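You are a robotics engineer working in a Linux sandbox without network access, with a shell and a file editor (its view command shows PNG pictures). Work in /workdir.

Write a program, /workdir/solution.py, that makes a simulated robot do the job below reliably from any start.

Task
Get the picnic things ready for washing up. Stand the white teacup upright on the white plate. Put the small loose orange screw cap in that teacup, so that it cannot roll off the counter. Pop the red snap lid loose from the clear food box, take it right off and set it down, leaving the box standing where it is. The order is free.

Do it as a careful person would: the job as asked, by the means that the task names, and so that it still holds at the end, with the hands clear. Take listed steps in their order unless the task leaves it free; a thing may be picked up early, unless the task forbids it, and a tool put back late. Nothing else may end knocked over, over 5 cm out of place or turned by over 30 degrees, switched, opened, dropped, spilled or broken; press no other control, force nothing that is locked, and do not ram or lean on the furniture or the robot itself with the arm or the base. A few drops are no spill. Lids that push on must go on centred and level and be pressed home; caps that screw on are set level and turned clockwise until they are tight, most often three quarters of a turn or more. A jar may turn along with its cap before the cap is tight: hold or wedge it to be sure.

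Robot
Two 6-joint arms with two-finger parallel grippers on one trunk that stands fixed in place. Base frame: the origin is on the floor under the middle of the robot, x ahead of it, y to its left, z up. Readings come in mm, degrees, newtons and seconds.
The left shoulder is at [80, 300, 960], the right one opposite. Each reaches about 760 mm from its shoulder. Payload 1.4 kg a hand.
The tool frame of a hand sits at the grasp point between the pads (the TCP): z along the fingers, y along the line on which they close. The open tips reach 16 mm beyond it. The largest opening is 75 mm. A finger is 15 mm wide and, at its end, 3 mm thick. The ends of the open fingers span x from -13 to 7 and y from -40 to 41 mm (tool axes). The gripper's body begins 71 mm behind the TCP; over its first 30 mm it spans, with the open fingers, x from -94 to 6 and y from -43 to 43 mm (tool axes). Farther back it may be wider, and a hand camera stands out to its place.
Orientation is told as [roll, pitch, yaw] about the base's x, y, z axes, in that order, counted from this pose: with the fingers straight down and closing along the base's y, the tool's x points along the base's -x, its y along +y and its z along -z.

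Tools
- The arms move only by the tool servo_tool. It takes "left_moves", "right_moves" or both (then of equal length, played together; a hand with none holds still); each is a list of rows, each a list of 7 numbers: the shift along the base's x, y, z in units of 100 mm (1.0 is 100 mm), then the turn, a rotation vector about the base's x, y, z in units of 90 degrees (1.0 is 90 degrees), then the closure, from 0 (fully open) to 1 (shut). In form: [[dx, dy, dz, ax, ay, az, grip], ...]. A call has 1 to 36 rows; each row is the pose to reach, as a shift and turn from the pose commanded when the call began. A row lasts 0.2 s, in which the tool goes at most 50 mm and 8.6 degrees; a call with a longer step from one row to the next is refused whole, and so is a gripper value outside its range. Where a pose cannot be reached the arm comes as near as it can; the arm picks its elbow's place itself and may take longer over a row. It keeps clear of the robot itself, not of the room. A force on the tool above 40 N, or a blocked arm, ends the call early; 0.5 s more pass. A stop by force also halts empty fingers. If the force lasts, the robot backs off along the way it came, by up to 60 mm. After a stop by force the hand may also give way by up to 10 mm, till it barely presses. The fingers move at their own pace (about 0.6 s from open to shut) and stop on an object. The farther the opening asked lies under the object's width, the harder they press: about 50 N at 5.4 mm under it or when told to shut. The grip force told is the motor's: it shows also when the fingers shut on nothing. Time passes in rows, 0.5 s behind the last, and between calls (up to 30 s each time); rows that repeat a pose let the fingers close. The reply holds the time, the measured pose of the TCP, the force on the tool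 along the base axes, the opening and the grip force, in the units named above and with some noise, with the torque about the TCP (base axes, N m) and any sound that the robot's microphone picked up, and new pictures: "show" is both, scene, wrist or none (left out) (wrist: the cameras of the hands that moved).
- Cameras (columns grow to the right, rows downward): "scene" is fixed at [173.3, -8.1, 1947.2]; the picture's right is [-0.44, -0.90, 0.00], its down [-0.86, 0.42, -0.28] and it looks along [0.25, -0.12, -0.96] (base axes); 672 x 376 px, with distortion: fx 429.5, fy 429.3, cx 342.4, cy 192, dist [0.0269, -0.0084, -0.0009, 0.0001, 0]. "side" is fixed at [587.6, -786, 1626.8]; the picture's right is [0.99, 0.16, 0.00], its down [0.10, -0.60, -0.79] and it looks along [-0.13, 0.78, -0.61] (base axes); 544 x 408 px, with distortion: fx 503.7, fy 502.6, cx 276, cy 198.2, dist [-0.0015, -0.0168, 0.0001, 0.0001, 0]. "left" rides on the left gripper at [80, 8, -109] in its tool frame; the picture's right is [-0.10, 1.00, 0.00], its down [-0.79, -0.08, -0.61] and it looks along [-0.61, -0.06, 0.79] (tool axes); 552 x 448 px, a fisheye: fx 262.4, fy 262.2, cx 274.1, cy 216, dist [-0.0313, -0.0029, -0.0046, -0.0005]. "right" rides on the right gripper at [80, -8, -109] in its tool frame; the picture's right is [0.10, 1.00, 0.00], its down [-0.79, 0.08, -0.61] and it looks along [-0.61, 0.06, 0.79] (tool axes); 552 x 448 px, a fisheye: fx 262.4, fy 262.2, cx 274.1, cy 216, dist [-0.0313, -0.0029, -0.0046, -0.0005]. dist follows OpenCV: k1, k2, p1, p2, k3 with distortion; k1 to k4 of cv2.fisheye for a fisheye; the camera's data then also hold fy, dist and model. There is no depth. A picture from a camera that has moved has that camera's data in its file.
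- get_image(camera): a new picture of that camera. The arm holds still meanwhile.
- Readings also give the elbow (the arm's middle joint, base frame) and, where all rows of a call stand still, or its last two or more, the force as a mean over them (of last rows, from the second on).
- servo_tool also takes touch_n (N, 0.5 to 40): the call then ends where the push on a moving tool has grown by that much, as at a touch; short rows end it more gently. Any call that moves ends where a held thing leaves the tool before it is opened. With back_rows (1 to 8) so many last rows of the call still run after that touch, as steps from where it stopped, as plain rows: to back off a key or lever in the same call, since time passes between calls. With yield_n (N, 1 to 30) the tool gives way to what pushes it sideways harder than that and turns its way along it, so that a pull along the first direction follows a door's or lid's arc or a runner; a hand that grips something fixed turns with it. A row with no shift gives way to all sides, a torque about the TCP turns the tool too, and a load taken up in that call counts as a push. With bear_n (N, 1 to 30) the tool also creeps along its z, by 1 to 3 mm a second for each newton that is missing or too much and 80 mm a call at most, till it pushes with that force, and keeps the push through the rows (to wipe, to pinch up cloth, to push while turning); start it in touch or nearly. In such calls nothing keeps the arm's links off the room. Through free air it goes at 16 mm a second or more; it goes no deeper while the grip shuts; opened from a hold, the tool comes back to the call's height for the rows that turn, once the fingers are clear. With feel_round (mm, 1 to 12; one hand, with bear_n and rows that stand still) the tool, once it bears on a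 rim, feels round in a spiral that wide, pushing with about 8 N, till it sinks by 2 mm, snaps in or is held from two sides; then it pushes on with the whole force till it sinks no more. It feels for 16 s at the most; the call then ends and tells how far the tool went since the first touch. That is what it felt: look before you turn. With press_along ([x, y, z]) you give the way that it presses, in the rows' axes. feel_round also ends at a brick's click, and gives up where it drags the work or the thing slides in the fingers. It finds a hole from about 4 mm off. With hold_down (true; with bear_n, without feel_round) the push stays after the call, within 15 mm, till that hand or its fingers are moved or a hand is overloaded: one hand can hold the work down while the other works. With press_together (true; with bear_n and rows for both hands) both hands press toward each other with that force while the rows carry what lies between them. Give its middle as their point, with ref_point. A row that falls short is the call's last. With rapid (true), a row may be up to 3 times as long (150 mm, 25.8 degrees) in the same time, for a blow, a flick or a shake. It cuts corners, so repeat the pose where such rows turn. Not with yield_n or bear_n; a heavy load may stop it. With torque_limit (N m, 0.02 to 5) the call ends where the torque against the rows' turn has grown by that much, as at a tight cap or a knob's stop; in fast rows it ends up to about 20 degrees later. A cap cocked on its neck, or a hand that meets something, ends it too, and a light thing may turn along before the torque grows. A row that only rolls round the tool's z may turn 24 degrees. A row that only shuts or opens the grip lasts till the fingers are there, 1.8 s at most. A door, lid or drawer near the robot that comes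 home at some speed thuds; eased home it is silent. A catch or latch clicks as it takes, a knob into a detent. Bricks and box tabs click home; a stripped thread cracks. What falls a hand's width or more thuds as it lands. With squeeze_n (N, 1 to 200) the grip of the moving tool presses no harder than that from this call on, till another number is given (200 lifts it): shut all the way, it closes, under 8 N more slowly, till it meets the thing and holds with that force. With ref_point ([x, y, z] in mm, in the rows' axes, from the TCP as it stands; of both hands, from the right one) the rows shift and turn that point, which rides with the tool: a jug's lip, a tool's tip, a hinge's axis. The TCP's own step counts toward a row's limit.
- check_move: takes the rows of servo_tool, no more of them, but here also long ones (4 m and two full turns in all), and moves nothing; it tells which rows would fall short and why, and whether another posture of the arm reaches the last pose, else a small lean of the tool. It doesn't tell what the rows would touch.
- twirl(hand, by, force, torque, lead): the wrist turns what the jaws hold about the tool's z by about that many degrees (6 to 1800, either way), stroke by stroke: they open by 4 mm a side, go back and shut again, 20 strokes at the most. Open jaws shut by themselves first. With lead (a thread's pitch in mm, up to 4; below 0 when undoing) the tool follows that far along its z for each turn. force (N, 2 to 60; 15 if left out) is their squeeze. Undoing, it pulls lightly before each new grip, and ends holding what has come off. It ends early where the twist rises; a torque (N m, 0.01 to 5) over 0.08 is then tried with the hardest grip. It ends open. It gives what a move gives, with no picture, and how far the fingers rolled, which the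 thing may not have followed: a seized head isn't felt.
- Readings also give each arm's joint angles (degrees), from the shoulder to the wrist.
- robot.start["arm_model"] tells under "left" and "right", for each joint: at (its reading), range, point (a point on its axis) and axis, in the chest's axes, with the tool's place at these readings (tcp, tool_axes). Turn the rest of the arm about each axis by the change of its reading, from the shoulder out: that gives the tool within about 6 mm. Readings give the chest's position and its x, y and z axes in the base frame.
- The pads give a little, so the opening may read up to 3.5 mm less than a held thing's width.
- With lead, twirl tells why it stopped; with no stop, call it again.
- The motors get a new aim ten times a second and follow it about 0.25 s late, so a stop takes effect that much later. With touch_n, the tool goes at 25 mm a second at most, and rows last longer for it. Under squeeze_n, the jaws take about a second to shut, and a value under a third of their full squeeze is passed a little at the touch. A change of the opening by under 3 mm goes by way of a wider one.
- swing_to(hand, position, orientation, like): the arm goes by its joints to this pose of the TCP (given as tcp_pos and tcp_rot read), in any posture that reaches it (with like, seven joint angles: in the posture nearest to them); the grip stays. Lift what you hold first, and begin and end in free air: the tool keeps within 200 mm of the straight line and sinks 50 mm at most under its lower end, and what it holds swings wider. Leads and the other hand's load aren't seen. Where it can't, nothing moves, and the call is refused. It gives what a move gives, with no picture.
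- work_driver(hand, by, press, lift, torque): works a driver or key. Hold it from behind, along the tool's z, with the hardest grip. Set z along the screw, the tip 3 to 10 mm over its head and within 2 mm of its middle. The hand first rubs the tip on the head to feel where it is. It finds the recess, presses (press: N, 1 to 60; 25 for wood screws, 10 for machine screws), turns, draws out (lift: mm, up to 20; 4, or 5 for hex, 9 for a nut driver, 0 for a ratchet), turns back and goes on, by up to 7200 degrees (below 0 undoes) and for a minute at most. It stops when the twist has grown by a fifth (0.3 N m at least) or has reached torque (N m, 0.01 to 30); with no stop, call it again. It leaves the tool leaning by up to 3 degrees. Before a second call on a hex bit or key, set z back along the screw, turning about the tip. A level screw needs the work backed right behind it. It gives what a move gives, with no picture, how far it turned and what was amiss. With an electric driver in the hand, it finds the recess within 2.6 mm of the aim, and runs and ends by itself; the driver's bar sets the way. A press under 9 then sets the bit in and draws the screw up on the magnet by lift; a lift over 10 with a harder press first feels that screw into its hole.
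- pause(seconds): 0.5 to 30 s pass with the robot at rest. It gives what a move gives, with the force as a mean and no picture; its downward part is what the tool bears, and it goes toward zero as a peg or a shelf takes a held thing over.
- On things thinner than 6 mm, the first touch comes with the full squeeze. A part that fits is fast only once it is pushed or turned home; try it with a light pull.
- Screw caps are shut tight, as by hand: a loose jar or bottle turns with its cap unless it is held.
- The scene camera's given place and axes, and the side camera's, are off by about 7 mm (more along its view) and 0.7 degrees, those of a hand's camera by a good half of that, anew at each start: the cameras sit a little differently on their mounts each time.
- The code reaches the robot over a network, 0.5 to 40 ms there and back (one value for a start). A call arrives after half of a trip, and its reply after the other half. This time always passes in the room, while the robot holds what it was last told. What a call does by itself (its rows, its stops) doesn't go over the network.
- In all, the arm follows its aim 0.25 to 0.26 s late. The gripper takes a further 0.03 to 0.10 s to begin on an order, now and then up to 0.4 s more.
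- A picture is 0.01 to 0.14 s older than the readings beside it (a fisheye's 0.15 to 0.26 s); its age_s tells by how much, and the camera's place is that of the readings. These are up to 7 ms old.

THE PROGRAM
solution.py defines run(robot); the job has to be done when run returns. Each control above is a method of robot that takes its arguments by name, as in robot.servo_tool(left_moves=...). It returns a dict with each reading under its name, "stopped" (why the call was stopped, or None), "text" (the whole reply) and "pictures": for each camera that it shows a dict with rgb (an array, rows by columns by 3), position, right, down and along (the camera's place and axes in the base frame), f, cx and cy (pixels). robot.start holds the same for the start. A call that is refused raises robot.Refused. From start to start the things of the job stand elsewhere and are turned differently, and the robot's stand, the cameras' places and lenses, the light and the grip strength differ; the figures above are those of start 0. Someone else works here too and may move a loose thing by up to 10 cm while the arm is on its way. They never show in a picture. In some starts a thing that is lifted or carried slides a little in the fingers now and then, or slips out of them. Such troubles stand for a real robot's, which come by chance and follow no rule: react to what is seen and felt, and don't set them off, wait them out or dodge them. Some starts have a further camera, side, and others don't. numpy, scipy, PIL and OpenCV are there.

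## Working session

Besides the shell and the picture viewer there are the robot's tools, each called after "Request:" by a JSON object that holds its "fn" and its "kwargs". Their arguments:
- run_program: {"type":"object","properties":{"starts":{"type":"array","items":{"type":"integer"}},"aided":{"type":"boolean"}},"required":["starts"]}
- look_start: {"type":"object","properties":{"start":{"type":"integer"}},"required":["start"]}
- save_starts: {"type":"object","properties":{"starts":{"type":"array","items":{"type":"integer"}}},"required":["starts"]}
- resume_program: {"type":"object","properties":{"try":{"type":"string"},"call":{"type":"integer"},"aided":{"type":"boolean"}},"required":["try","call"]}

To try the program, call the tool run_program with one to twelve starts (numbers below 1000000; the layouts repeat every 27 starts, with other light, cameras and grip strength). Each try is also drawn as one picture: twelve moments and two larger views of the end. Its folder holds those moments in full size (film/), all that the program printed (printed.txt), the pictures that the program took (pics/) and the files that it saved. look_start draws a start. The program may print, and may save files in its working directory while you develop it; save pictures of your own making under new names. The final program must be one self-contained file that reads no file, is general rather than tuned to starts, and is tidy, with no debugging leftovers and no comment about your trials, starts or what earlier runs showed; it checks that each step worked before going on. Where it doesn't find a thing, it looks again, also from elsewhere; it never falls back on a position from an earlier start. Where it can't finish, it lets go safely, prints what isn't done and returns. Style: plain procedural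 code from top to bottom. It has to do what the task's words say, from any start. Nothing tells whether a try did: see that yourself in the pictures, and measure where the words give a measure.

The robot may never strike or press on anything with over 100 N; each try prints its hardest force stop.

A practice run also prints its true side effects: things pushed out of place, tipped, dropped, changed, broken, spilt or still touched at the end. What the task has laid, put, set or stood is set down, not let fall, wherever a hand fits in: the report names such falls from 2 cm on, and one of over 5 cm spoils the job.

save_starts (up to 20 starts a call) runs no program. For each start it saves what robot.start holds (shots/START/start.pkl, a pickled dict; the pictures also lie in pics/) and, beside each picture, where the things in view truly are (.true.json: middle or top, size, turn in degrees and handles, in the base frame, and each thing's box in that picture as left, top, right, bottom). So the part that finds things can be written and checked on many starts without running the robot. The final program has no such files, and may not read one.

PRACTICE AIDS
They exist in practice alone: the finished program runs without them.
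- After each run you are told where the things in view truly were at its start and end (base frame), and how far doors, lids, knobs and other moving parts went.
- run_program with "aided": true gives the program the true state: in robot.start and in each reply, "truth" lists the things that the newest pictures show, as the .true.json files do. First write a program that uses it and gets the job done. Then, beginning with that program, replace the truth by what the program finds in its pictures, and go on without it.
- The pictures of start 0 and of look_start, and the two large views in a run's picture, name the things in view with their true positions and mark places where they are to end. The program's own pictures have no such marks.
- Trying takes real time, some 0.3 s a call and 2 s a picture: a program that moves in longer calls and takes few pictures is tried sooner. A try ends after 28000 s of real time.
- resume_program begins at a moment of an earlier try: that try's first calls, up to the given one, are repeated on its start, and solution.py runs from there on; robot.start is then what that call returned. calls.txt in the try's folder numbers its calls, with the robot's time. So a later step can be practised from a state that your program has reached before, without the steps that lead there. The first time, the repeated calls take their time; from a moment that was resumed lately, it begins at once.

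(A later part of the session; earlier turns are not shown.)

View /workdir/dev/m0.png

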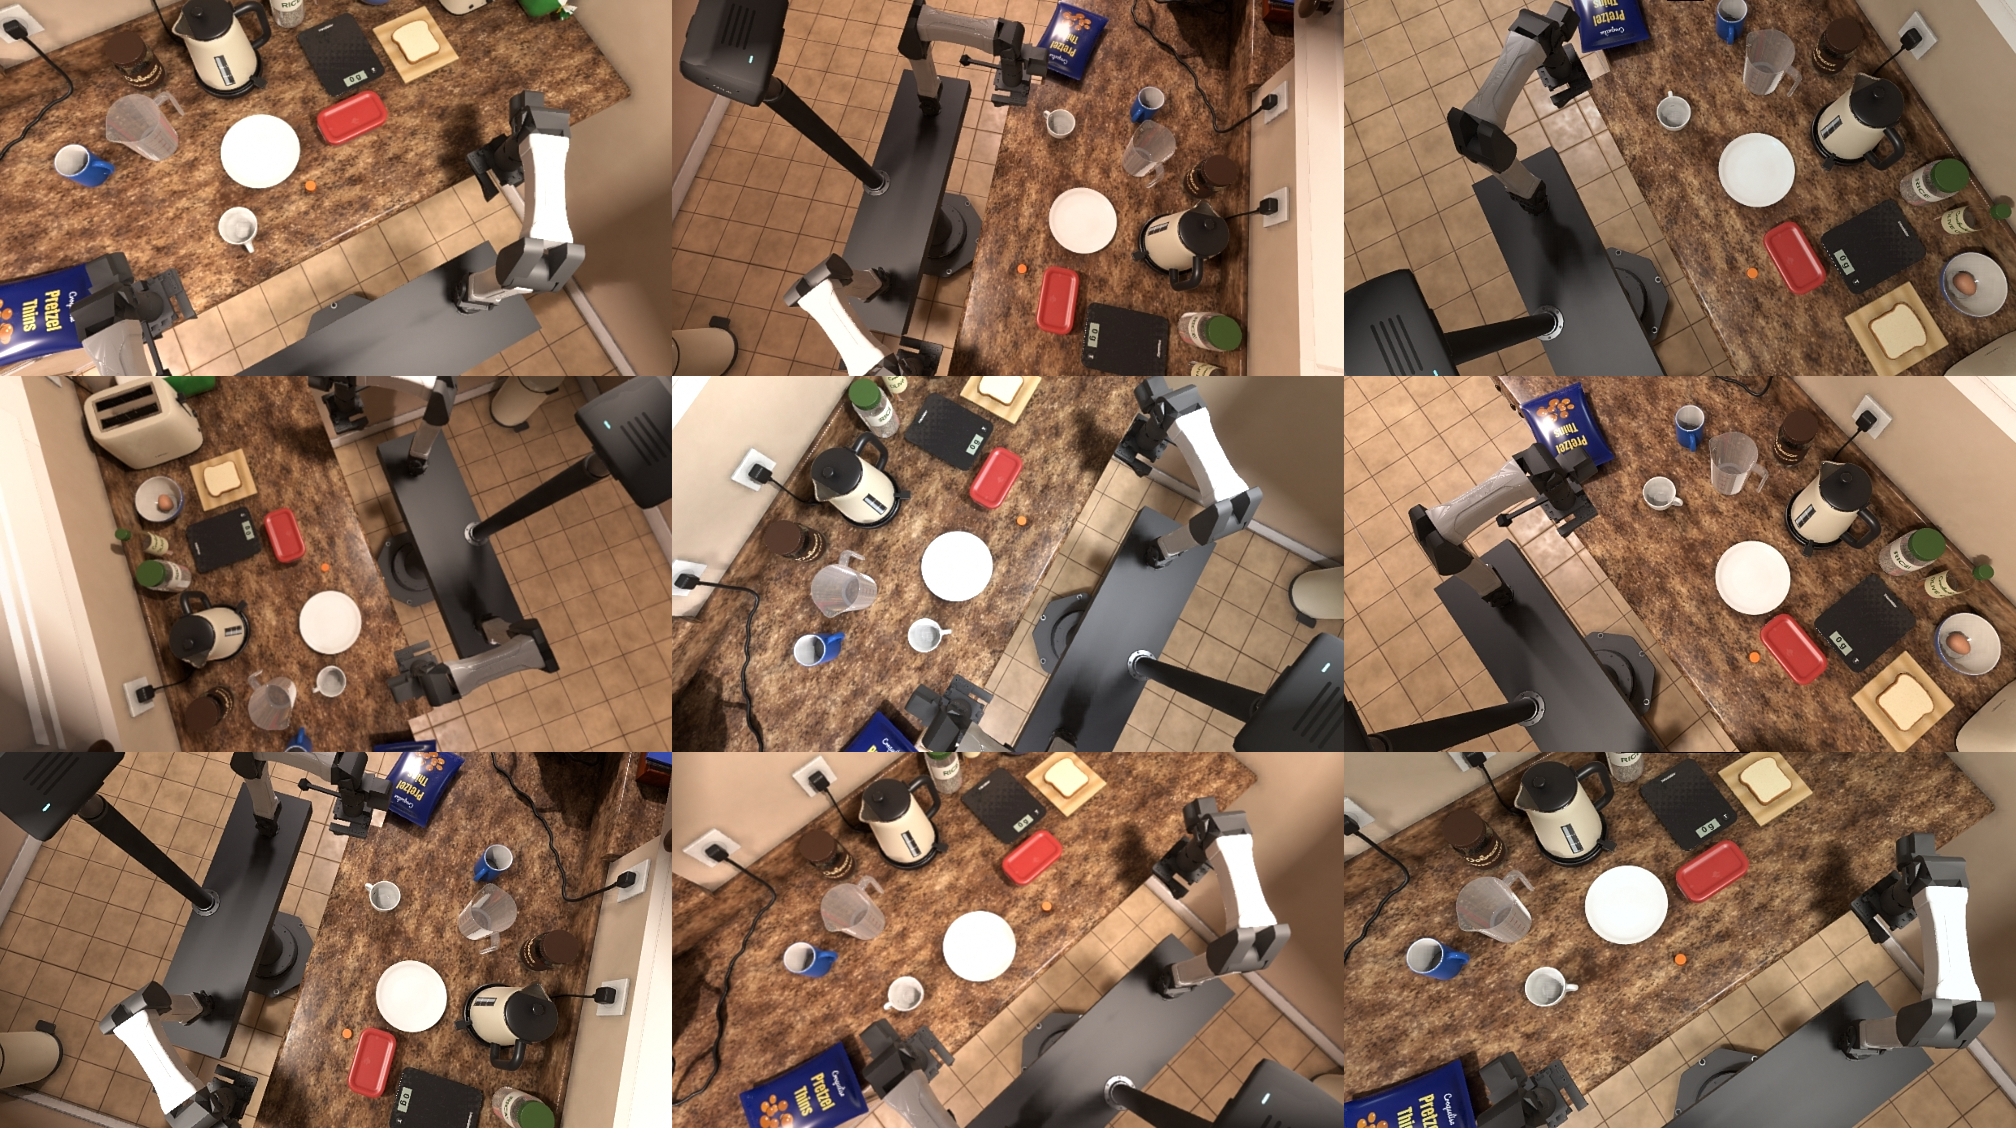

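View /workdir/dev/m1.png

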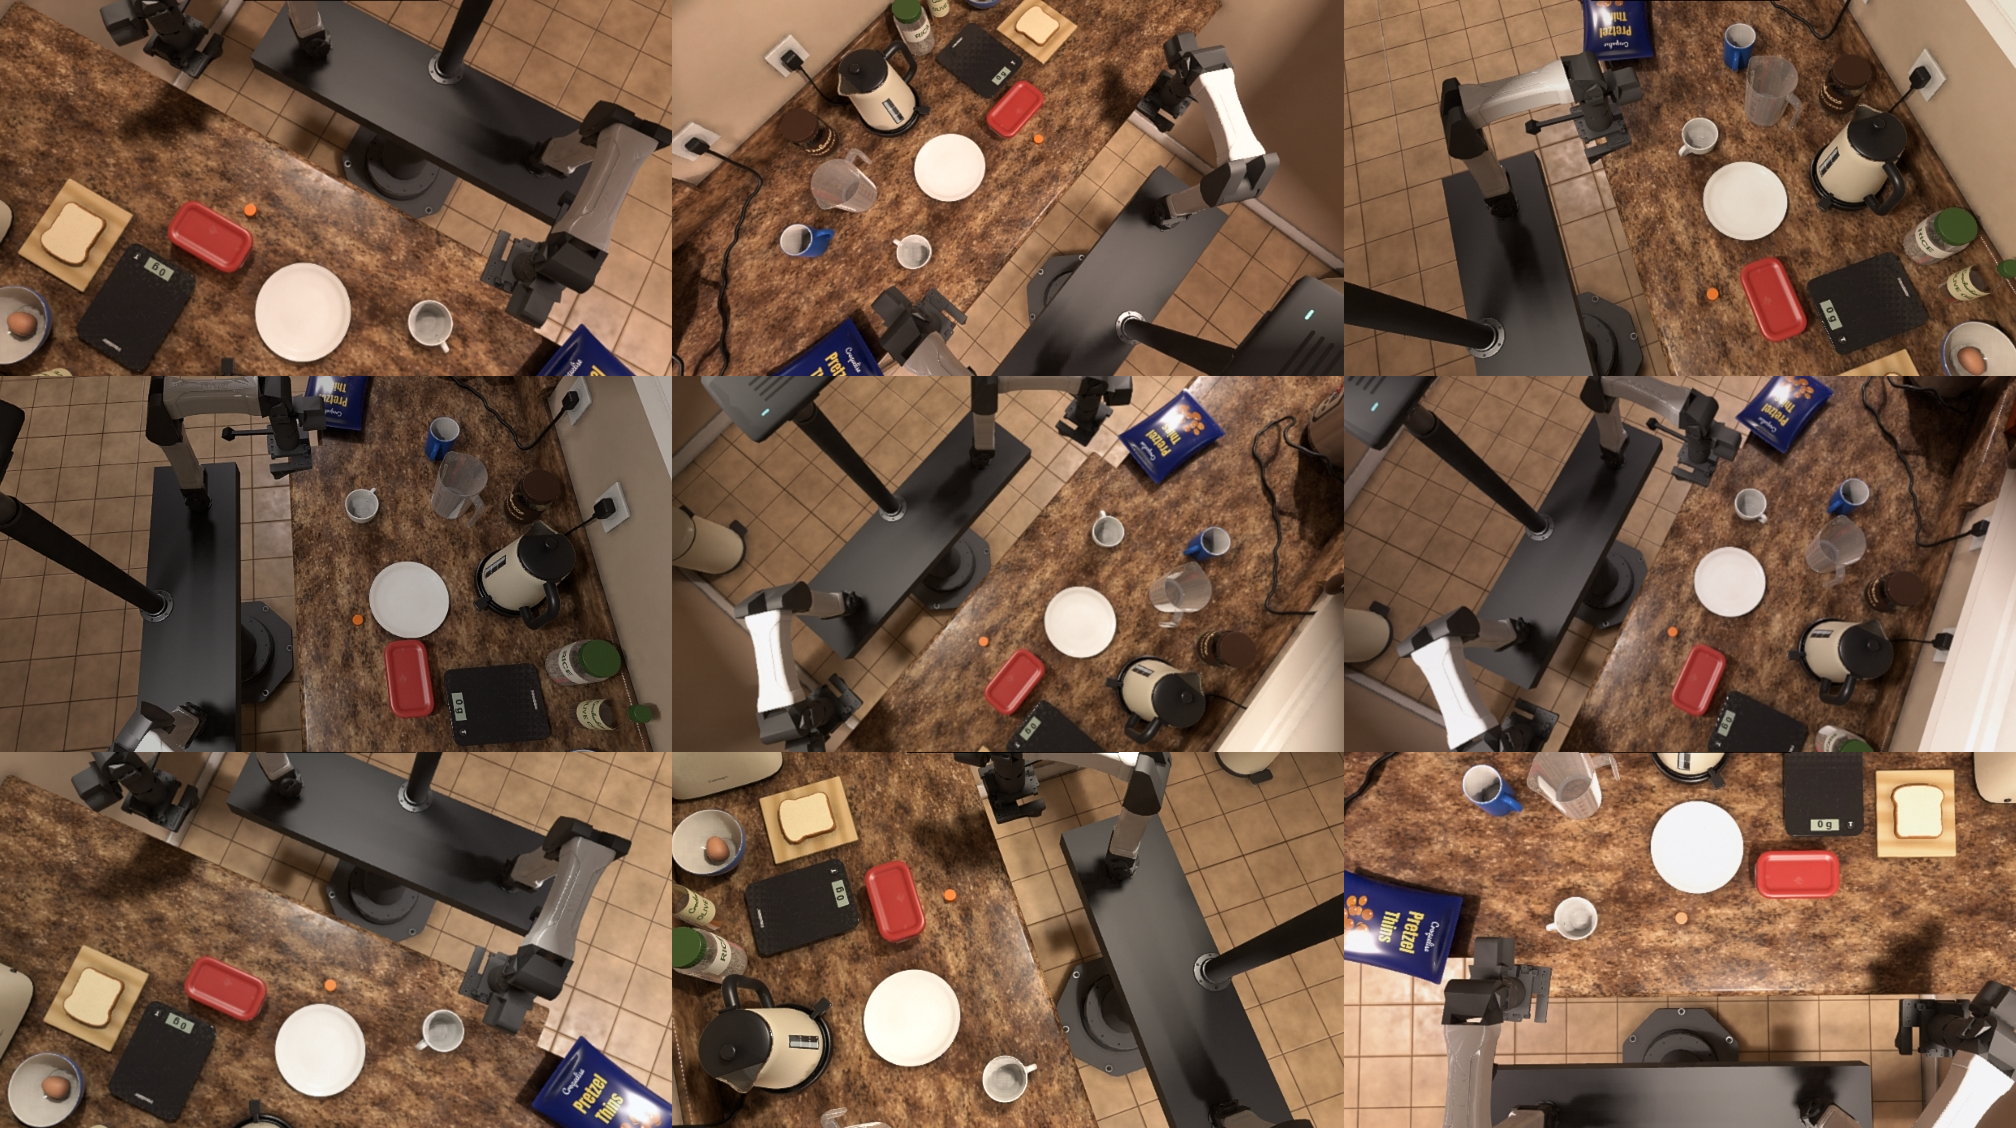

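```bash
cd /workdir; python3 - <<'E'
import cv2,numpy as np,pickle,json
ims=[]
for s in range(40):
    d=pickle.load(open(f'shots/{s}/start.pkl','rb'))
    P=d['pictures']
    print(s,list(P),P['scene']['position'],P['scene']['f'],P['scene']['rgb'].shape,P['side']['position'] if 'side' in P else None,d['left_tcp_pos'],d['right_tcp_pos'],d['chest position'])
    if 'side' in P and len(ims)<12:
        for t in json.load(open(f'shots/{s}/pics/000_side.true.json'))['things']:
            if t['name']=='lid' and 'box' in t:
                b=t['box'];cx=(b[0]+b[2])//2;cy=(b[1]+b[3])//2+10
                im=cv2.getRectSubPix(P['side']['rgb'][:,:,::-1].copy(),(140,120),(cx,cy))
                ims.append(cv2.resize(im,None,fx=3.5,fy=3.5,interpolation=cv2.INTER_CUBIC))
cv2.imwrite('dev/a.png',np.vstack([np.hstack(ims[i*4:i*4+4]) for i in range(3)]))
E
```

```text
0 ['scene', 'right', 'left', 'side'] [ 173.3   -8.1 1947.2] 429.5 (376, 672, 3) [ 587.6 -786.  1626.8] [305.6, 300.8, 1031.6] [242.0, -464.4, 1034.1] [-0.2, 0.0, 959.9]
1 ['scene', 'right', 'left', 'side'] [ 473.5 -282.4 2004.2] 373.4 (376, 672, 3) [ 570.1  462.7 1860. ] [305.8, 300.7, 1032.8] [237.8, -460.7, 1033.3] [-0.0, 0.1, 960.0]
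2 ['scene', 'right', 'left', 'side'] [ 326.1  -90.2 2075.6] 445.7 (376, 672, 3) [ -18.  -549.7 1746.8] [246.8, 486.1, 1032.4] [237.9, -461.3, 1034.2] [-0.0, 0.0, 959.8]
3 ['scene', 'right', 'left', 'side'] [ 476.4   77.7 2001.8] 322.8 (376, 672, 3) [ 120.  -465.8 1848.6] [306.3, 302.6, 1033.0] [237.6, -461.3, 1034.1] [-0.1, 0.1, 960.0]
4 ['scene', 'right', 'left', 'side'] [ 348.8   52.3 1985. ] 378.2 (376, 672, 3) [ 670.6  657.4 1547.7] [306.5, 302.1, 1032.6] [237.9, -461.3, 1033.5] [-0.1, -0.0, 960.1]
5 ['scene', 'right', 'left', 'side'] [ 353.9 -165.3 2006.8] 408.1 (376, 672, 3) [ 205.3  440.6 1798.5] [311.2, 299.8, 1033.1] [238.2, -461.1, 1033.7] [-0.2, -0.1, 959.8]
6 ['scene', 'right', 'left', 'side'] [ 482.4 -214.4 2014.6] 379.5 (376, 672, 3) [ 627.3 -811.9 1637.4] [304.8, 302.4, 1033.0] [237.1, -462.6, 1033.9] [-0.1, 0.1, 959.8]
7 ['scene', 'right', 'left', 'side'] [ 242.6  112.4 1962. ] 381.6 (376, 672, 3) [ -51.5 -543.4 1697.8] [306.1, 302.5, 1033.2] [237.6, -460.6, 1033.5] [-0.0, -0.1, 960.2]
8 ['scene', 'right', 'left', 'side'] [ 255.7   49.6 1981. ] 459.8 (376, 672, 3) [ 754.7 -827.3 1546.8] [303.9, 302.8, 1032.8] [236.7, -462.2, 1033.8] [-0.1, 0.0, 959.9]
9 ['scene', 'right', 'left', 'side'] [ 523.3   52.  2005.3] 496.6 (376, 672, 3) [ 149.1 -607.8 1765.7] [305.8, 301.9, 1031.3] [237.5, -461.7, 1034.2] [-0.0, 0.1, 960.0]
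10 ['scene', 'right', 'left', 'side'] [ 271.9  108.1 1974. ] 382.7 (376, 672, 3) [ 283.5 -828.4 1589.8] [308.7, 301.4, 1033.1] [236.2, -459.9, 1034.6] [-0.1, 0.0, 959.9]
11 ['scene', 'right', 'left', 'side'] [ 362.  -254.2 1999.2] 487.4 (376, 672, 3) [ 441.6  469.  1849.9] [306.3, 299.3, 1033.6] [236.5, -462.5, 1034.2] [-0.1, -0.0, 960.1]
12 ['scene', 'right', 'left', 'side'] [ 428.6 -325.9 1968.7] 429.1 (376, 672, 3) [ 174.4  345.2 1841.3] [305.8, 302.5, 1032.4] [242.7, -467.8, 1033.5] [-0.0, 0.2, 960.0]
13 ['scene', 'right', 'left', 'side'] [ 518.3  -70.8 2084.5] 405.4 (376, 672, 3) [  69.4  594.6 1798.2] [243.8, 488.6, 1032.4] [236.9, -463.0, 1034.4] [-0.1, 0.1, 960.0]
14 ['scene', 'right', 'left', 'side'] [ 520.5 -158.2 2007.2] 388.8 (376, 672, 3) [ 200.9 -630.4 1769.2] [305.3, 297.9, 1032.8] [237.6, -461.0, 1034.0] [0.0, 0.0, 960.0]
15 ['scene', 'right', 'left', 'side'] [ 508.9   52.6 2008.3] 468.3 (376, 672, 3) [ 108.5 -441.6 1851.2] [306.2, 299.1, 1033.2] [237.1, -463.7, 1034.9] [-0.0, -0.2, 959.8]
16 ['scene', 'right', 'left', 'side'] [ 455.3   46.1 1998.7] 504.6 (376, 672, 3) [ 374.1 -658.3 1786.6] [306.1, 299.7, 1033.4] [239.1, -462.0, 1034.5] [0.0, 0.0, 960.2]
17 ['scene', 'right', 'left', 'side'] [ 398.5   -3.  2017.1] 504.6 (376, 672, 3) [ 603.   986.1 1779.2] [306.0, 299.8, 1033.0] [237.1, -462.1, 1034.3] [0.1, 0.1, 960.0]
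18 ['scene', 'right', 'left', 'side'] [ 577.7   21.1 1994. ] 493.2 (376, 672, 3) [ -64.  -564.7 1652.8] [306.3, 300.0, 1033.2] [237.9, -461.1, 1034.0] [-0.2, -0.0, 960.0]
19 ['scene', 'right', 'left', 'side'] [ 498.6 -199.9 2008.7] 371.0 (376, 672, 3) [ 550.8  617.8 1689.8] [305.7, 302.6, 1032.3] [236.4, -463.3, 1034.2] [-0.0, 0.2, 960.0]
20 ['scene', 'right', 'left', 'side'] [ 329.9  222.5 2053.7] 411.2 (376, 672, 3) [  19.2 -555.4 1770.7] [252.0, 481.3, 1032.7] [236.7, -462.8, 1034.5] [-0.0, -0.1, 959.8]
21 ['scene', 'right', 'left', 'side'] [ 278.5 -299.6 1976.1] 381.2 (376, 672, 3) [ 354.3  680.9 1680.8] [305.9, 300.1, 1032.3] [237.9, -461.2, 1033.9] [0.1, -0.1, 960.0]
22 ['scene', 'right', 'left', 'side'] [ 243.9 -147.  1987.1] 462.3 (376, 672, 3) [ 161.7 -706.4 1674.3] [306.3, 300.4, 1033.1] [236.5, -463.0, 1034.8] [-0.1, -0.1, 960.0]
23 ['scene', 'right', 'left', 'side'] [ 454.4   91.7 1995.8] 409.6 (376, 672, 3) [   5.1 -519.  1748.9] [307.4, 302.5, 1033.2] [236.7, -462.1, 1034.2] [0.1, 0.0, 960.0]
24 ['scene', 'right', 'left', 'side'] [ 150.3 -261.5 1922.6] 410.1 (376, 672, 3) [ 280.7  621.8 2104.9] [305.3, 297.8, 1032.9] [237.5, -462.1, 1034.1] [-0.0, -0.1, 960.0]
25 ['scene', 'right', 'left', 'side'] [ 613.2   63.6 1985.6] 504.6 (376, 672, 3) [  21.2 -584.1 1711.1] [305.8, 297.3, 1032.9] [237.6, -461.7, 1034.0] [-0.1, 0.2, 960.1]
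26 ['scene', 'right', 'left', 'side'] [ 186.   -65.5 1977.6] 504.6 (376, 672, 3) [ -35.6 -744.5 2036.9] [306.2, 302.0, 1033.4] [240.6, -463.4, 1034.7] [-0.0, 0.1, 960.0]
27 ['scene', 'right', 'left', 'side'] [ 216.2   80.5 1946.7] 374.3 (376, 672, 3) [ 507.9 -776.1 1653.3] [305.5, 297.3, 1031.7] [241.8, -464.4, 1034.0] [-0.1, 0.0, 960.1]
28 ['scene', 'right', 'left', 'side'] [ 340.5 -190.5 2012.8] 432.8 (376, 672, 3) [   2.8 -835.2 2002. ] [305.8, 299.2, 1032.8] [237.7, -460.5, 1033.6] [0.2, 0.1, 959.9]
29 ['scene', 'right', 'left', 'side'] [ 307.5 -182.7 2060.3] 456.9 (376, 672, 3) [ 181.4  517.5 1899.8] [245.8, 487.3, 1032.7] [236.7, -463.2, 1034.4] [0.2, -0.3, 960.1]
30 ['scene', 'right', 'left', 'side'] [ 143.  -214.  1947.4] 490.3 (376, 672, 3) [ 612.9  719.5 2072.7] [306.3, 297.7, 1033.2] [236.4, -463.1, 1034.6] [-0.1, -0.0, 960.2]
31 ['scene', 'right', 'left', 'side'] [ 335.5   92.  1975.1] 378.1 (376, 672, 3) [  12.6 -428.7 1806. ] [307.0, 299.0, 1032.8] [237.2, -462.3, 1034.3] [-0.2, 0.2, 959.9]
32 ['scene', 'right', 'left', 'side'] [ 494.9 -208.8 2012.8] 355.5 (376, 672, 3) [ 183.5 -672.2 1736.1] [311.2, 299.7, 1033.1] [236.1, -463.4, 1033.9] [-0.1, -0.1, 960.3]
33 ['scene', 'right', 'left', 'side'] [ 398.2  204.4 1971.7] 421.1 (376, 672, 3) [  56.9 -532.4 1774. ] [304.7, 300.2, 1033.0] [237.8, -461.3, 1033.6] [-0.1, 0.1, 959.8]
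34 ['scene', 'right', 'left', 'side'] [ 191.1 -323.2 1933.6] 444.8 (376, 672, 3) [ 533.8 -837.2 2078.5] [305.9, 300.8, 1033.6] [236.1, -462.4, 1034.5] [0.1, -0.0, 959.9]
35 ['scene', 'right', 'left', 'side'] [ 499.1   50.  2008.4] 366.1 (376, 672, 3) [ 146.7 -587.2 1787.8] [303.3, 302.0, 1032.3] [236.6, -462.0, 1033.8] [-0.0, 0.1, 959.8]
36 ['scene', 'right', 'left', 'side'] [ 443.6   79.4 2001.7] 368.5 (376, 672, 3) [ 608.  -693.  1762.8] [305.5, 300.1, 1032.0] [236.7, -462.6, 1034.3] [0.0, 0.0, 960.2]
37 ['scene', 'right', 'left', 'side'] [ 172.3   31.5 1956.8] 504.6 (376, 672, 3) [ 708.4 -822.8 1579.6] [308.7, 299.0, 1033.1] [235.9, -459.3, 1034.7] [0.0, -0.1, 960.0]
38 ['scene', 'right', 'left', 'side'] [ 464.   141.4 2001.8] 361.5 (376, 672, 3) [ 414.9  712.4 1580.3] [306.3, 299.6, 1033.4] [236.4, -462.6, 1034.1] [-0.0, 0.1, 960.0]
39 ['scene', 'right', 'left', 'side'] [ 145.6  -92.2 1940.3] 504.6 (376, 672, 3) [ 632.9 -774.4 2124.5] [305.7, 299.7, 1032.3] [244.0, -465.9, 1033.7] [-0.1, -0.0, 960.0]
```

View /workdir/dev/a.png

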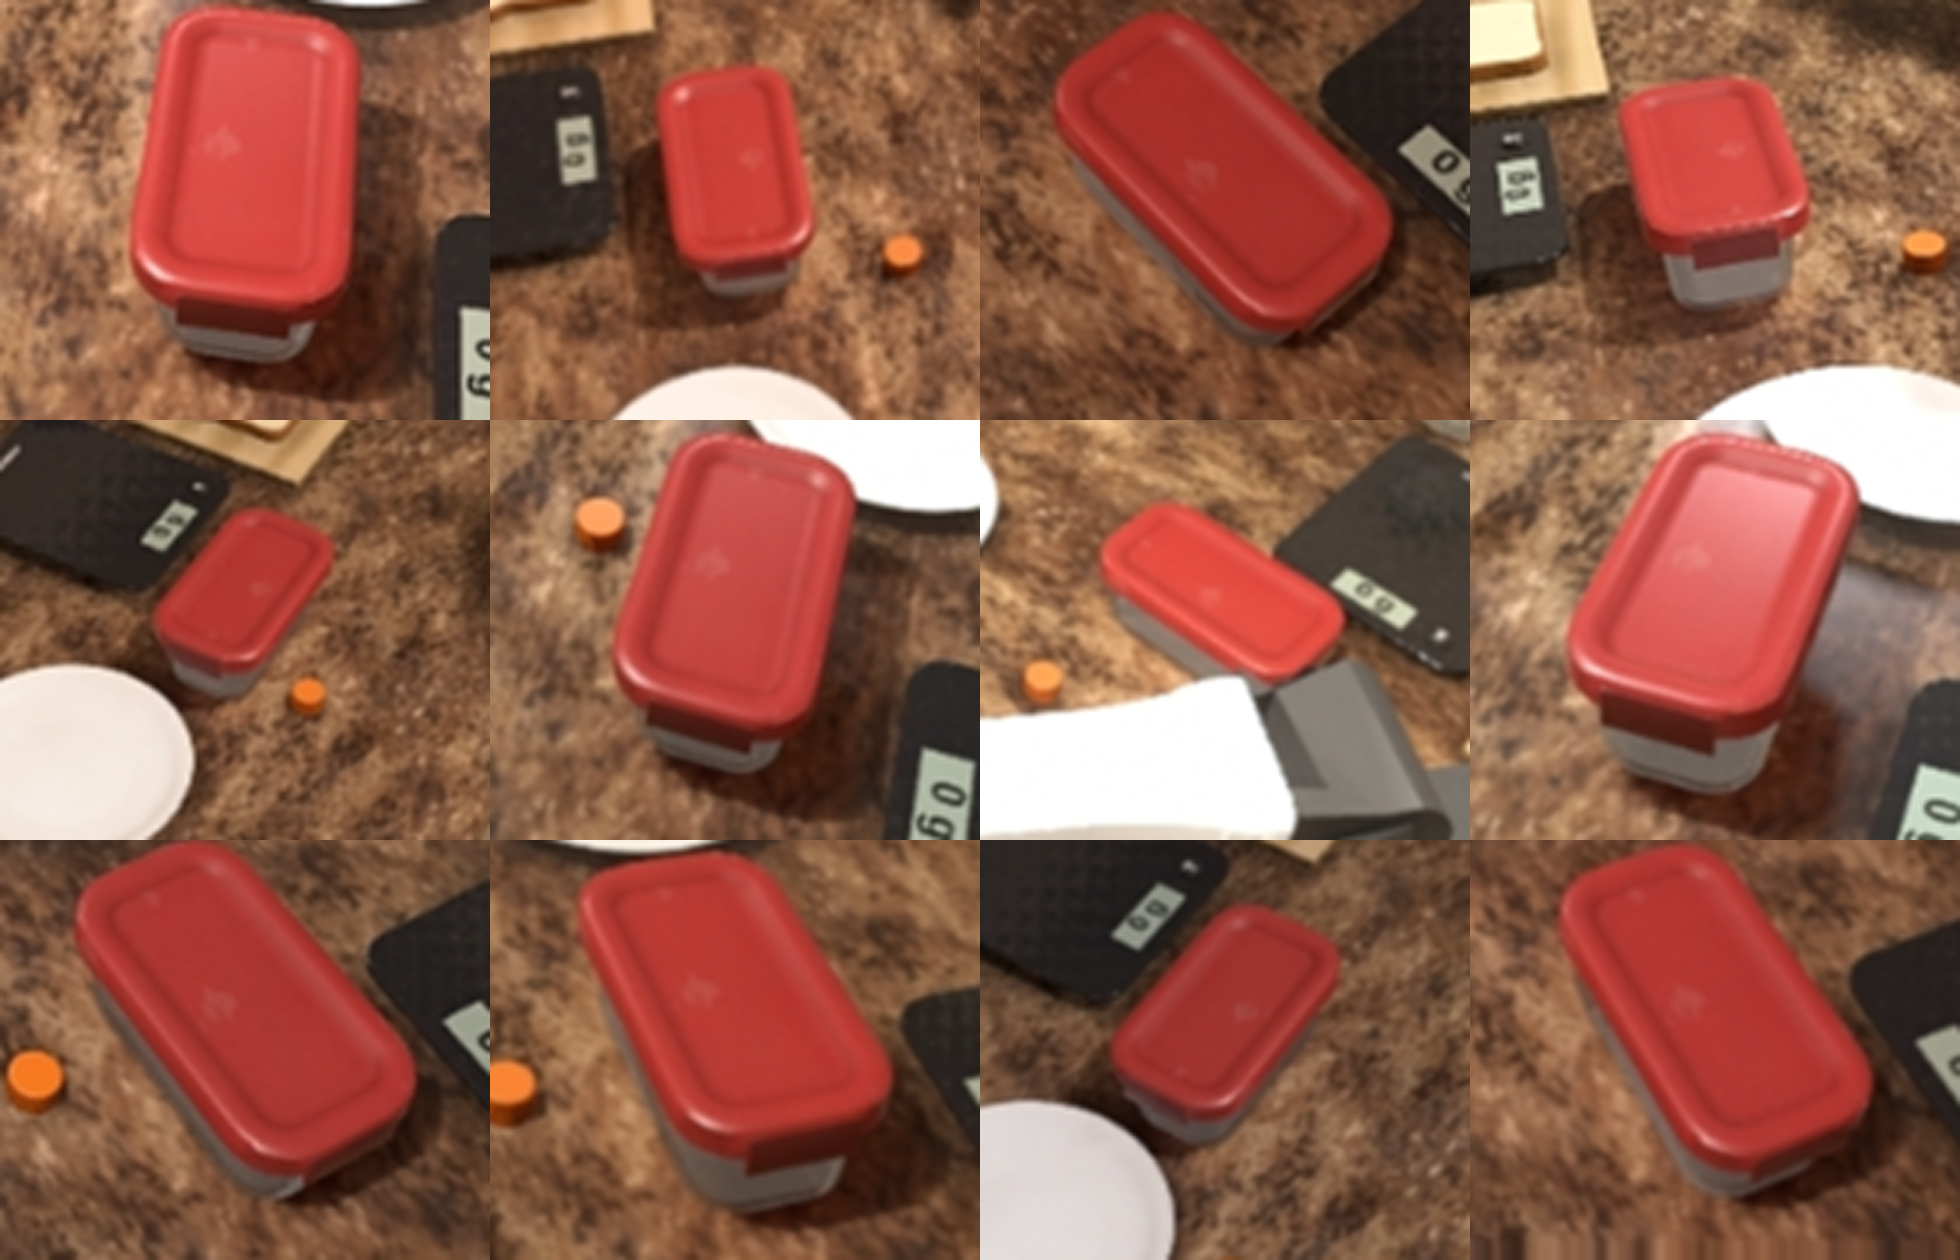

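```bash
cd /workdir; cat > dev/kin.py <<'E'
import numpy as np
from scipy.spatial.transform import Rotation as Rot
from scipy.optimize import least_squares
DOWN=np.diag([-1.,1.,-1.])
def rot_of(rpy): return Rot.from_euler('xyz',rpy,degrees=True).as_matrix()@DOWN
def rpy_of(R): return Rot.from_matrix(R@DOWN).as_euler('xyz',degrees=True)
def rv(axis,deg):
    a=np.asarray(axis,float); return Rot.from_rotvec(a/np.linalg.norm(a)*np.radians(deg)).as_matrix()
CH=np.array([0,0,960.])
def fk(m,q,full=False):
    R=np.eye(3);t=np.zeros(3);pts=[];axs=[]
    for i in range(7):
        a=np.array(m['axis'][i]);p=np.array(m['point'][i])
        pts.append(R@p+t+CH);axs.append(R@a)
        if i==2: continue
        r=rv(a,q[i]-m['at'][i])
        t=t+R@(p-r@p);R=R@r
    P=R@np.array(m['tcp'])+t+CH; T=R@np.array(m['tool_axes']).T
    return (P,T,np.array(pts),np.array(axs)) if full else (P,T)
def ik(m,P,T,q0=None):
    q=np.array(m['at'] if q0 is None else q0,float);lo,hi=np.array(m['range']).T
    for it in range(60):
        p,t,pts,axs=fk(m,q,True)
        e=np.r_[P-p,200*Rot.from_matrix(T@t.T).as_rotvec()]
        if np.linalg.norm(e)<.2:break
        J=np.vstack([np.cross(axs,p-pts).T,200*axs.T])
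        for k in range(2):
            d=np.degrees(J.T@np.linalg.solve(J@J.T+100*np.eye(6),e))
            blk=((q<=lo)&(d<0))|((q>=hi)&(d>0))
            J[:,blk]=0
        d*=min(1,20/np.abs(d).max())
        q=np.clip(q+d,lo,hi)
    return q,np.linalg.norm(e)
def pose(az,tilt,roll=0):
    return rv([0,0,1],az)@rv([0,1,0],-tilt)@rv([0,0,1],roll)@DOWN
E
python3 - <<'E'
import sys;sys.path.insert(0,'/workdir/dev')
from kin import *
import pickle
d=pickle.load(open('/workdir/shots/0/start.pkl','rb'))
m=d['arm_model']['right']
print(rot_of(d['right_tcp_rot']),np.array(m['tool_axes']).T)
for z in (925,960,1000,1060):
  for roll in (0,90,-90):
    out=[]
    for tilt in (0,10,20,30,45,60,75,90):
        ok=[]
        for r in range(200,820,10):
            q,e=ik(m,np.array([60+r,-300,z]),pose(0,tilt,roll))
            if e<1: ok.append(r)
        out.append(f"{tilt}:{min(ok) if ok else 0}-{max(ok) if ok else 0}")
    print(z,roll,*out)
E
```

```text
[[-0.9996954   0.00378888  0.02438756]
 [ 0.00348961  0.99991824 -0.0123022 ]
 [-0.02443218 -0.01221335 -0.99962688]] [[-0.9997  0.0042  0.0252]
 [ 0.0039  0.9999 -0.0123]
 [-0.0252 -0.0122 -0.9996]]
925 0 0:200-430 10:200-490 20:200-530 30:200-580 45:200-640 60:200-700 75:290-750 90:410-770
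925 90 0:200-480 10:200-530 20:200-580 30:200-620 45:200-680 60:200-730 75:330-760 90:490-770
925 -90 0:200-480 10:200-530 20:200-580 30:200-620 45:200-680 60:200-730 75:330-760 90:490-770
960 0 0:200-400 10:200-470 20:200-510 30:200-560 45:200-630 60:200-690 75:210-740 90:340-770
960 90 0:200-450 10:200-510 20:200-560 30:200-610 45:200-670 60:200-720 75:300-760 90:430-770
960 -90 0:200-450 10:200-510 20:200-560 30:200-610 45:200-670 60:200-720 75:300-760 90:430-770
1000 0 0:200-350 10:200-430 20:200-490 30:200-540 45:200-610 60:200-680 75:200-730 90:240-770
1000 90 0:200-390 10:200-480 20:200-540 30:200-590 45:200-660 60:200-710 75:200-750 90:330-770
1000 -90 0:200-390 10:200-480 20:200-540 30:200-590 45:200-660 60:200-710 75:200-750 90:330-770
1060 0 0:0-0 10:200-340 20:200-440 30:200-500 45:200-580 60:200-650 75:200-710 90:210-750
1060 90 0:0-0 10:200-400 20:200-490 30:200-550 45:200-620 60:200-690 75:200-740 90:220-760
1060 -90 0:0-0 10:200-400 20:200-490 30:200-550 45:200-620 60:200-690 75:200-740 90:220-760
```

Request:
{"fn": "look_start", "kwargs": {"start": 16}}

```text
t: 0.0
left_tcp_pos: [306.1, 299.7, 1033.4]
left_tcp_rot: [-0.5, -0.2, -0.1]
left_contact_force: [0.5, 0.2, 0.4]
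left_wrist_torque: [0.0, 0.02, 0.0]
left_opening: 75.0
left_finger_force: 0.0
left_joint angles: [-0.2, 4.8, 0.0, 87.4, 87.6, 89.5, -0.3]
left_elbow: [103.5, 298.7, 1222.7]
right_tcp_pos: [239.1, -462.0, 1034.5]
right_tcp_rot: [-0.2, -0.7, -0.2]
right_contact_force: [-0.2, -0.1, -0.6]
right_wrist_torque: [-0.01, -0.01, 0.0]
right_opening: 75.0
right_finger_force: 0.0
right_joint angles: [-36.2, 1.3, 0.0, 90.7, 87.3, 89.7, -36.0]
right_elbow: [82.3, -312.6, 1222.6]
chest position: [0.0, 0.0, 960.2]
chest axes: [[1.0, 0.0, 0.0], [0.0, 1.0, 0.0], [0.0, 0.0, 1.0]]
pictures: runs/003_start16/pics/000_scene.png, runs/003_start16/pics/000_right.png, runs/003_start16/pics/000_left.png, runs/003_start16/pics/000_side.png
```

```bash
cd /workdir; cat > dev/base.py <<'E'
import pickle, time
import cv2
G={}
def note(r):
    G['r']=r
    G.setdefault('log',[]).append({k:v for k,v in r.items() if k not in('pictures',)})
    return r
def init(robot):
    G['robot']=robot; note(robot.start)
    G['grip']={h:max(0.,min(1.,1-robot.start[h+'_opening']/75)) if robot.start[h+'_finger_force']<3 else 1. for h in('left','right')}
    G['n']=0
def now(h):
    r=G['r']; return np.array(r[h+'_tcp_pos']),rot_of(r[h+'_tcp_rot'])
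def say(h,tag=''):
    r=G['r']
    print(f"{tag:12s} t={r['t']:.1f} {h[0]} p={r[h+'_tcp_pos']} r={r[h+'_tcp_rot']} F={r[h+'_contact_force']} T={r[h+'_wrist_torque']} o={r[h+'_opening']} f={r[h+'_finger_force']} stop={r['stopped']}")
    ex=[l for l in r['text'].split('\n') if not l.startswith(('left_','right_','t:','chest'))]
    if ex: print('      ',' | '.join(ex)[:500])
def rel(h,dp,dr=(0,0,0),grip=None,step=30,turn=7,hold=0,tag='rel',**kw):
    dp=np.array(dp,float);dr=np.array(dr,float)
    if grip is not None:G['grip'][h]=grip
    n=max(1,int(np.ceil(max(np.linalg.norm(dp)/step,np.linalg.norm(dr)/turn))))
    n=min(n,36-hold)
    rows=[[*map(float,dp*min(i,n)/n/100),*map(float,dr*min(i,n)/n/90),float(G['grip'][h])] for i in range(1,n+1+hold)]
    r=note(G['robot'].servo_tool(**{h+'_moves':rows},**kw));say(h,tag);return r
def go(h,P,R=None,fix=1,tag='go',**kw):
    for k in range(1+fix):
        p,t=now(h)
        dr=np.zeros(3) if R is None else np.degrees(Rot.from_matrix(R@t.T).as_rotvec())
        if k and np.linalg.norm(P-p)<1.5 and np.linalg.norm(dr)<1:break
        r=rel(h,np.array(P)-p,dr,tag=tag,**kw)
        if r['stopped']:break
    return r
def pic(c,tag=''):
    r=note(G['robot'].get_image(camera=c));p=r['pictures'][c]
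    G['n']+=1
    pickle.dump(r,open(f"pic_{G['n']:02d}_{c}_{tag}.pkl",'wb'))
    return p
def truth(name):
    for r in G['log'][::-1]:
        for t in r.get('truth',[]) or []:
            if t['name']==name:return t
E
cat > dev/e1.py <<'E'
def run(robot):
    init(robot)
    print(robot.start.keys()); print(robot.start.get('truth'))
    h='right'
    go(h,[300,-400,1080],pose(0,25))
    go(h,[480,-250,1060],pose(0,35)); pic(h)
    go(h,[490,-250,1000],pose(0,45)); pic(h)
    go(h,[500,-250,960],pose(0,45)); pic(h); pic('scene');pic('side')
    go(h,[480,-380,970],pose(10,45)); pic(h)
    go(h,[540,-390,965],pose(35,42)); pic(h)
    go(h,[550,-375,965],pose(55,42)); pic(h); pic('scene');pic('side')
    go(h,[480,-380,1000],pose(10,45));
    go(h,[480,-330,1000],pose(0,70,-90));
    go(h,[505,-335,975],pose(0,80,-90));pic(h); pic('scene');pic('side')
    print(G['r'].keys()); print(G['r']['text'])
E
cat dev/kin.py dev/base.py dev/e1.py > solution.py
```

```text
(no output)
```

Request:
{"fn": "run_program", "kwargs": {"starts": [0], "aided": true}}

```text
start 0: the program crashed; ended at 5 s after 5 calls; force stops 0; side effects: none; picture: runs/004_start0/film.png
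truly, at the start (base frame, mm): teacup middle [444.0, 112.0, 945.0], turned -178.0 degrees; side plate middle [620.0, -10.0, 924.0], turned -90.0 degrees; orange bottle cap middle [481.0, -83.0, 922.0], turned 51.0 degrees; food box middle [580.0, -250.0, 944.0], turned -90.0 degrees; blue snack bag middle [482.0, 606.0, 940.0], turned 166.0 degrees; lid middle [580.0, -250.0, 973.0], turned -90.0 degrees; towel drawer middle [629.0, 399.0, 783.0], slid to -0.0 (shut 0.0, open 450.0)
truly, at the end (base frame, mm): teacup middle [444.0, 112.0, 945.0], turned -178.0 degrees; side plate middle [620.0, -10.0, 924.0], turned -90.0 degrees; orange bottle cap middle [481.0, -83.0, 922.0], turned 51.0 degrees; food box middle [580.0, -250.0, 944.0], turned -90.0 degrees; lid middle [580.0, -250.0, 973.0], turned -90.0 degrees; kitchen scale tare button middle [694.0, -375.0, 933.0], slid to -0.0 (shut 0.0, open 2.0); kitchen scale middle [780.0, -320.0, 923.0], turned -90.0 degrees; kettle switch middle [783.0, -88.0, 952.0], turned to 0.0 degrees (shut 0.0, open 14.0); blue snack bag middle [482.0, 606.0, 940.0], turned 166.0 degrees; slice of bread middle [719.0, -520.0, 933.0]; bread board middle [720.0, -520.0, 920.0], turned -90.0 degrees; towel drawer middle [629.0, 399.0, 783.0], slid to -0.0 (shut 0.0, open 450.0)
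truly, parts that move: towel drawer slides from 0 (shut) to 450 (open) mm: -0 at the start, -0 to -0 on the way, -0 at the end; kitchen scale tare button slides from 0 (shut) to 2 (open) mm: -0 at the start, -0 to -0 on the way, -0 at the end; kettle switch turns from 0 (shut) to 14 (open) degrees: 0 at the start, 0 to 0 on the way, 0 at the end
[{'name': 'teacup', 'centre': [444.0, 112.0, 945.0], 'size': [112.0, 86.0, 62.0], 'yaw': -178.0, 'tilt': 0, 'foot_top_z': [914.0, 976.0], 'handles': [[392.0, 110.0, 954.0]]}, {'name': 'side plate', 'centre': [620.0, -10.0, 924.0], 'size': [200.0, 197.0, 20.0], 'yaw': -90.0, 'tilt': 0, 'foot_top_z': [914.0, 934.0]}, {'name': 'orange bottle cap', 'centre': [481.0, -83.0, 922.0], 'size': [27.0, 26.0, 16.0], 'yaw': 51.0, 'tilt': 0, 'foot_top_z': [914.0, 930.0]}, {'name': 'food box', 'centre': [580.0, -250.0, 944.0], 'size': [162.0, 90.0, 61.0], 'yaw': -90.0, 'tilt': 0, 'foot_top_z': [914.0, 975.0]}, {'name': 'blue snack bag', 'centre': [482.0, 606.0, 940.0], 'size': [190.0, 52.0, 270.0], 'yaw': 166.0, 'tilt': 90, 'foot_top_z': [914.0, 966.0]}, {'name': 'lid', 'centre': [580.0, -250.0, 973.0], 'size': [170.0, 98.0, 17.0], 'yaw': -90.0, 'tilt': 0, 'foot_top_z': [965.0, 982.0]}, {'name': 'towel drawer', 'centre': [629.0, 399.0, 783.0], 'handles': [[418.0, 400.0, 796.0]], 'moves': 'slides', 'axis': [-1.0, 0.0, 0.0], 'now': -0.0, 'shut_open': [0.0, 450.0]}]
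go           t=1.4 r p=[298.6, -400.8, 1079.0] r=[0.0, -24.6, -0.2] F=[1.0, -2.7, 1.1] T=[-0.02, 0.07, 0.03] o=75.1 f=0.2 stop=None
       right joints allow a turn about the tool's z of: [150.0, -100.0]
go           t=2.1 r p=[299.2, -400.1, 1078.8] r=[0.1, -24.7, 0.0] F=[0.3, -1.3, 0.5] T=[-0.05, 0.06, -0.03] o=75.1 f=0.0 stop=None
       right joints allow a turn about the tool's z of: [150.0, -100.0]
go           t=4.2 r p=[480.6, -251.1, 1062.3] r=[0.0, -35.6, 0.2] F=[-6.4, -1.3, -5.0] T=[0.01, -0.02, 0.07] o=75.1 f=0.1 stop=None
       right joints allow a turn about the tool's z of: [110.0, -130.0]
go           t=5.0 r p=[480.4, -250.1, 1062.2] r=[0.1, -35.6, 0.3] F=[0.0, -0.3, 1.4] T=[0.01, 0.09, 0.06] o=75.1 f=0.1 stop=None
       right joints allow a turn about the tool's z of: [110.0, -130.0]
Traceback (most recent call last):
  File "solution.py", line 84, in run
    go(h,[490,-250,1000],pose(0,45)); pic(h)
    ~~^^^^^^^^^^^^^^^^^^^^^^^^^^^^^^
  File "solution.py", line 63, in go
    p,t=now(h)
        ~~~^^^
  File "solution.py", line 48, in now
    r=G['r']; return np.array(r[h+'_tcp_pos']),rot_of(r[h+'_tcp_rot'])
                              ~^^^^^^^^^^^^^^
KeyError: 'right_tcp_pos'
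```

```bash
cd /workdir; python3 - <<'E'
s=open('dev/base.py').read()
s=s.replace("    G['r']=r\n","    G['r']={**G.get('r',{}),**r}\n")
s=s.replace("pickle.dump(r,open","pickle.dump(G['r'],open")
s=s.replace("ex=[l for l in r['text'].split('\\n') if not l.startswith(('left_','right_','t:','chest'))]","ex=[l for l in r['text'].split('\\n') if not l.startswith(('left_','right_','t:','chest','left joints allow','right joints allow'))]")
open('dev/base.py','w').write(s)
E
cat dev/kin.py dev/base.py dev/e1.py > solution.py; ls runs/004_start0 runs/004_start0/pics; cat runs/004_start0/calls.txt | cut -c1-300
```

```text
runs/004_start0:
calls.txt
film
film.png
pic_01_right_.pkl
pics
printed.txt
solution.py

runs/004_start0/pics:
000_left.json
000_left.png
000_right.json
000_right.png
000_scene.json
000_scene.png
000_side.json
000_side.png
005_right.json
005_right.png
1 1.4 s servo_tool
2 2.1 s servo_tool
3 4.2 s servo_tool
4 5.0 s servo_tool
5 5.0 s get_image
```

Request:
{"fn": "run_program", "kwargs": {"starts": [0], "aided": true}}

```text
start 0: the program ran to its end; ended at 23 s after 33 calls; force stops 0; side effects: none; picture: runs/005_start0/film.png
truly, at the start (base frame, mm): teacup middle [444.0, 112.0, 945.0], turned -178.0 degrees; side plate middle [620.0, -10.0, 924.0], turned -90.0 degrees; orange bottle cap middle [481.0, -83.0, 922.0], turned 51.0 degrees; food box middle [580.0, -250.0, 944.0], turned -90.0 degrees; blue snack bag middle [482.0, 606.0, 940.0], turned 166.0 degrees; lid middle [580.0, -250.0, 973.0], turned -90.0 degrees; towel drawer middle [629.0, 399.0, 783.0], slid to -0.0 (shut 0.0, open 450.0)
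truly, at the end (base frame, mm): teacup middle [444.0, 112.0, 945.0], turned -178.0 degrees; side plate middle [620.0, -10.0, 924.0], turned -90.0 degrees; orange bottle cap middle [481.0, -83.0, 922.0], turned 51.0 degrees; food box middle [580.0, -250.0, 944.0], turned -90.0 degrees; lid middle [580.0, -250.0, 973.0], turned -90.0 degrees; kitchen scale tare button middle [694.0, -375.0, 933.0], slid to -0.0 (shut 0.0, open 2.0); kitchen scale middle [780.0, -320.0, 923.0], turned -90.0 degrees; slice of bread middle [719.0, -520.0, 933.0]; bread board middle [720.0, -520.0, 920.0], turned -90.0 degrees; kettle switch middle [783.0, -88.0, 952.0], turned to 0.0 degrees (shut 0.0, open 14.0); blue snack bag middle [482.0, 606.0, 940.0], turned 166.0 degrees; towel drawer middle [629.0, 399.0, 783.0], slid to -0.0 (shut 0.0, open 450.0); toaster cancel button middle [735.0, -700.0, 952.0], slid to -0.0 (shut 0.0, open 2.0); cereal bowl middle [920.0, -500.0, 948.0], turned -90.0 degrees
truly, parts that move: towel drawer slides from 0 (shut) to 450 (open) mm: -0 at the start, -0 to -0 on the way, -0 at the end; kitchen scale tare button slides from 0 (shut) to 2 (open) mm: -0 at the start, -0 to -0 on the way, -0 at the end; kettle switch turns from 0 (shut) to 14 (open) degrees: 0 at the start, 0 to 0 on the way, 0 at the end; toaster cancel button slides from 0 (shut) to 2 (open) mm: -0 at the start, -0 to -0 on the way, -0 at the end; toaster browning dial turns from 0 (shut) to 250 (open) degrees: 100 at the start, 100 to 100 on the way, 100 at the end
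0.07, 0.09, 0.01] o=75.1 f=0.1 stop=None
go           t=6.6 r p=[489.4, -249.3, 1000.9] r=[-0.4, -45.1, 0.4] F=[5.9, 0.0, 2.2] T=[0.02, 0.06, -0.05] o=75.1 f=0.1 stop=None
go           t=7.6 r p=[498.8, -250.0, 968.1] r=[-0.1, -46.2, 0.0] F=[1.6, 1.2, 3.0] T=[0.0, 0.09, -0.04] o=75.1 f=0.1 stop=None
go           t=8.3 r p=[499.0, -250.4, 957.5] r=[-0.1, -44.9, 0.0] F=[-0.8, 1.0, 2.0] T=[-0.06, 0.08, -0.02] o=75.1 f=0.0 stop=None
go           t=9.9 r p=[480.4, -380.8, 967.6] r=[-0.3, -44.5, 9.8] F=[-1.9, 1.1, -1.5] T=[-0.03, -0.05, -0.09] o=75.1 f=0.0 stop=None
go           t=10.7 r p=[479.7, -379.7, 968.6] r=[0.6, -44.7, 10.0] F=[4.4, -0.2, 0.9] T=[0.01, 0.1, -0.1] o=75.1 f=0.1 stop=None
go           t=12.0 r p=[540.4, -389.1, 968.7] r=[-0.7, -42.4, 35.5] F=[1.0, 0.7, -0.1] T=[0.02, 0.0, -0.09] o=75.1 f=0.0 stop=None
go           t=12.7 r p=[539.5, -389.6, 966.2] r=[-0.2, -42.1, 35.1] F=[-7.8, 4.5, -2.3] T=[-0.04, -0.02, -0.04] o=75.1 f=0.0 stop=None
go           t=13.9 r p=[549.2, -378.1, 963.8] r=[0.0, -41.4, 54.6] F=[-9.0, 3.3, -4.2] T=[-0.1, 0.02, -0.05] o=75.1 f=0.1 stop=None
go           t=14.6 r p=[550.9, -375.7, 965.2] r=[0.2, -42.0, 55.0] F=[-7.1, 2.8, -2.1] T=[-0.07, 0.0, -0.04] o=75.1 f=0.1 stop=None
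go           t=16.6 r p=[480.6, -378.5, 995.5] r=[0.6, -45.0, 10.2] F=[5.3, -2.1, 1.8] T=[-0.02, 0.06, 0.09] o=75.1 f=0.0 stop=None
go           t=17.3 r p=[479.3, -379.0, 995.1] r=[0.7, -44.6, 9.9] F=[3.9, -2.2, 0.4] T=[0.02, 0.05, 0.12] o=75.1 f=0.1 stop=None
go           t=20.8 r p=[481.5, -330.7, 1005.2] r=[68.7, -0.2, -90.5] F=[2.7, -2.2, -2.4] T=[-0.03, -0.01, 0.07] o=75.1 f=0.1 stop=None
go           t=21.6 r p=[479.6, -330.2, 1004.4] r=[70.6, -0.3, -90.6] F=[0.3, 0.0, 2.2] T=[-0.04, 0.11, 0.0] o=75.1 f=0.1 stop=None
go           t=22.5 r p=[505.9, -334.9, 985.6] r=[82.2, -1.0, -89.9] F=[-3.0, -0.4, 4.5] T=[-0.15, 0.31, -0.06] o=75.0 f=0.1 stop=None
go           t=23.2 r p=[506.3, -334.8, 985.0] r=[82.2, -1.0, -89.9] F=[-4.3, 1.9, 6.6] T=[-0.33, 0.59, -0.22] o=74.5 f=0.1 stop=None
dict_keys(['stopped', 'text', 't', 'left_tcp_pos', 'left_tcp_rot', 'left_contact_force', 'left_wrist_torque', 'left_opening', 'left_finger_force', 'left_joint angles', 'left_elbow', 'right_tcp_pos', 'right_tcp_rot', 'right_contact_force', 'right_wrist_torque', 'right_opening', 'right_finger_force', 'right_joint angles', 'right_elbow', 'chest position', 'chest axes', 'truth', 'pictures', 'arm_model', "right joints allow a turn about the tool's z of", 'taken'])
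taken
```

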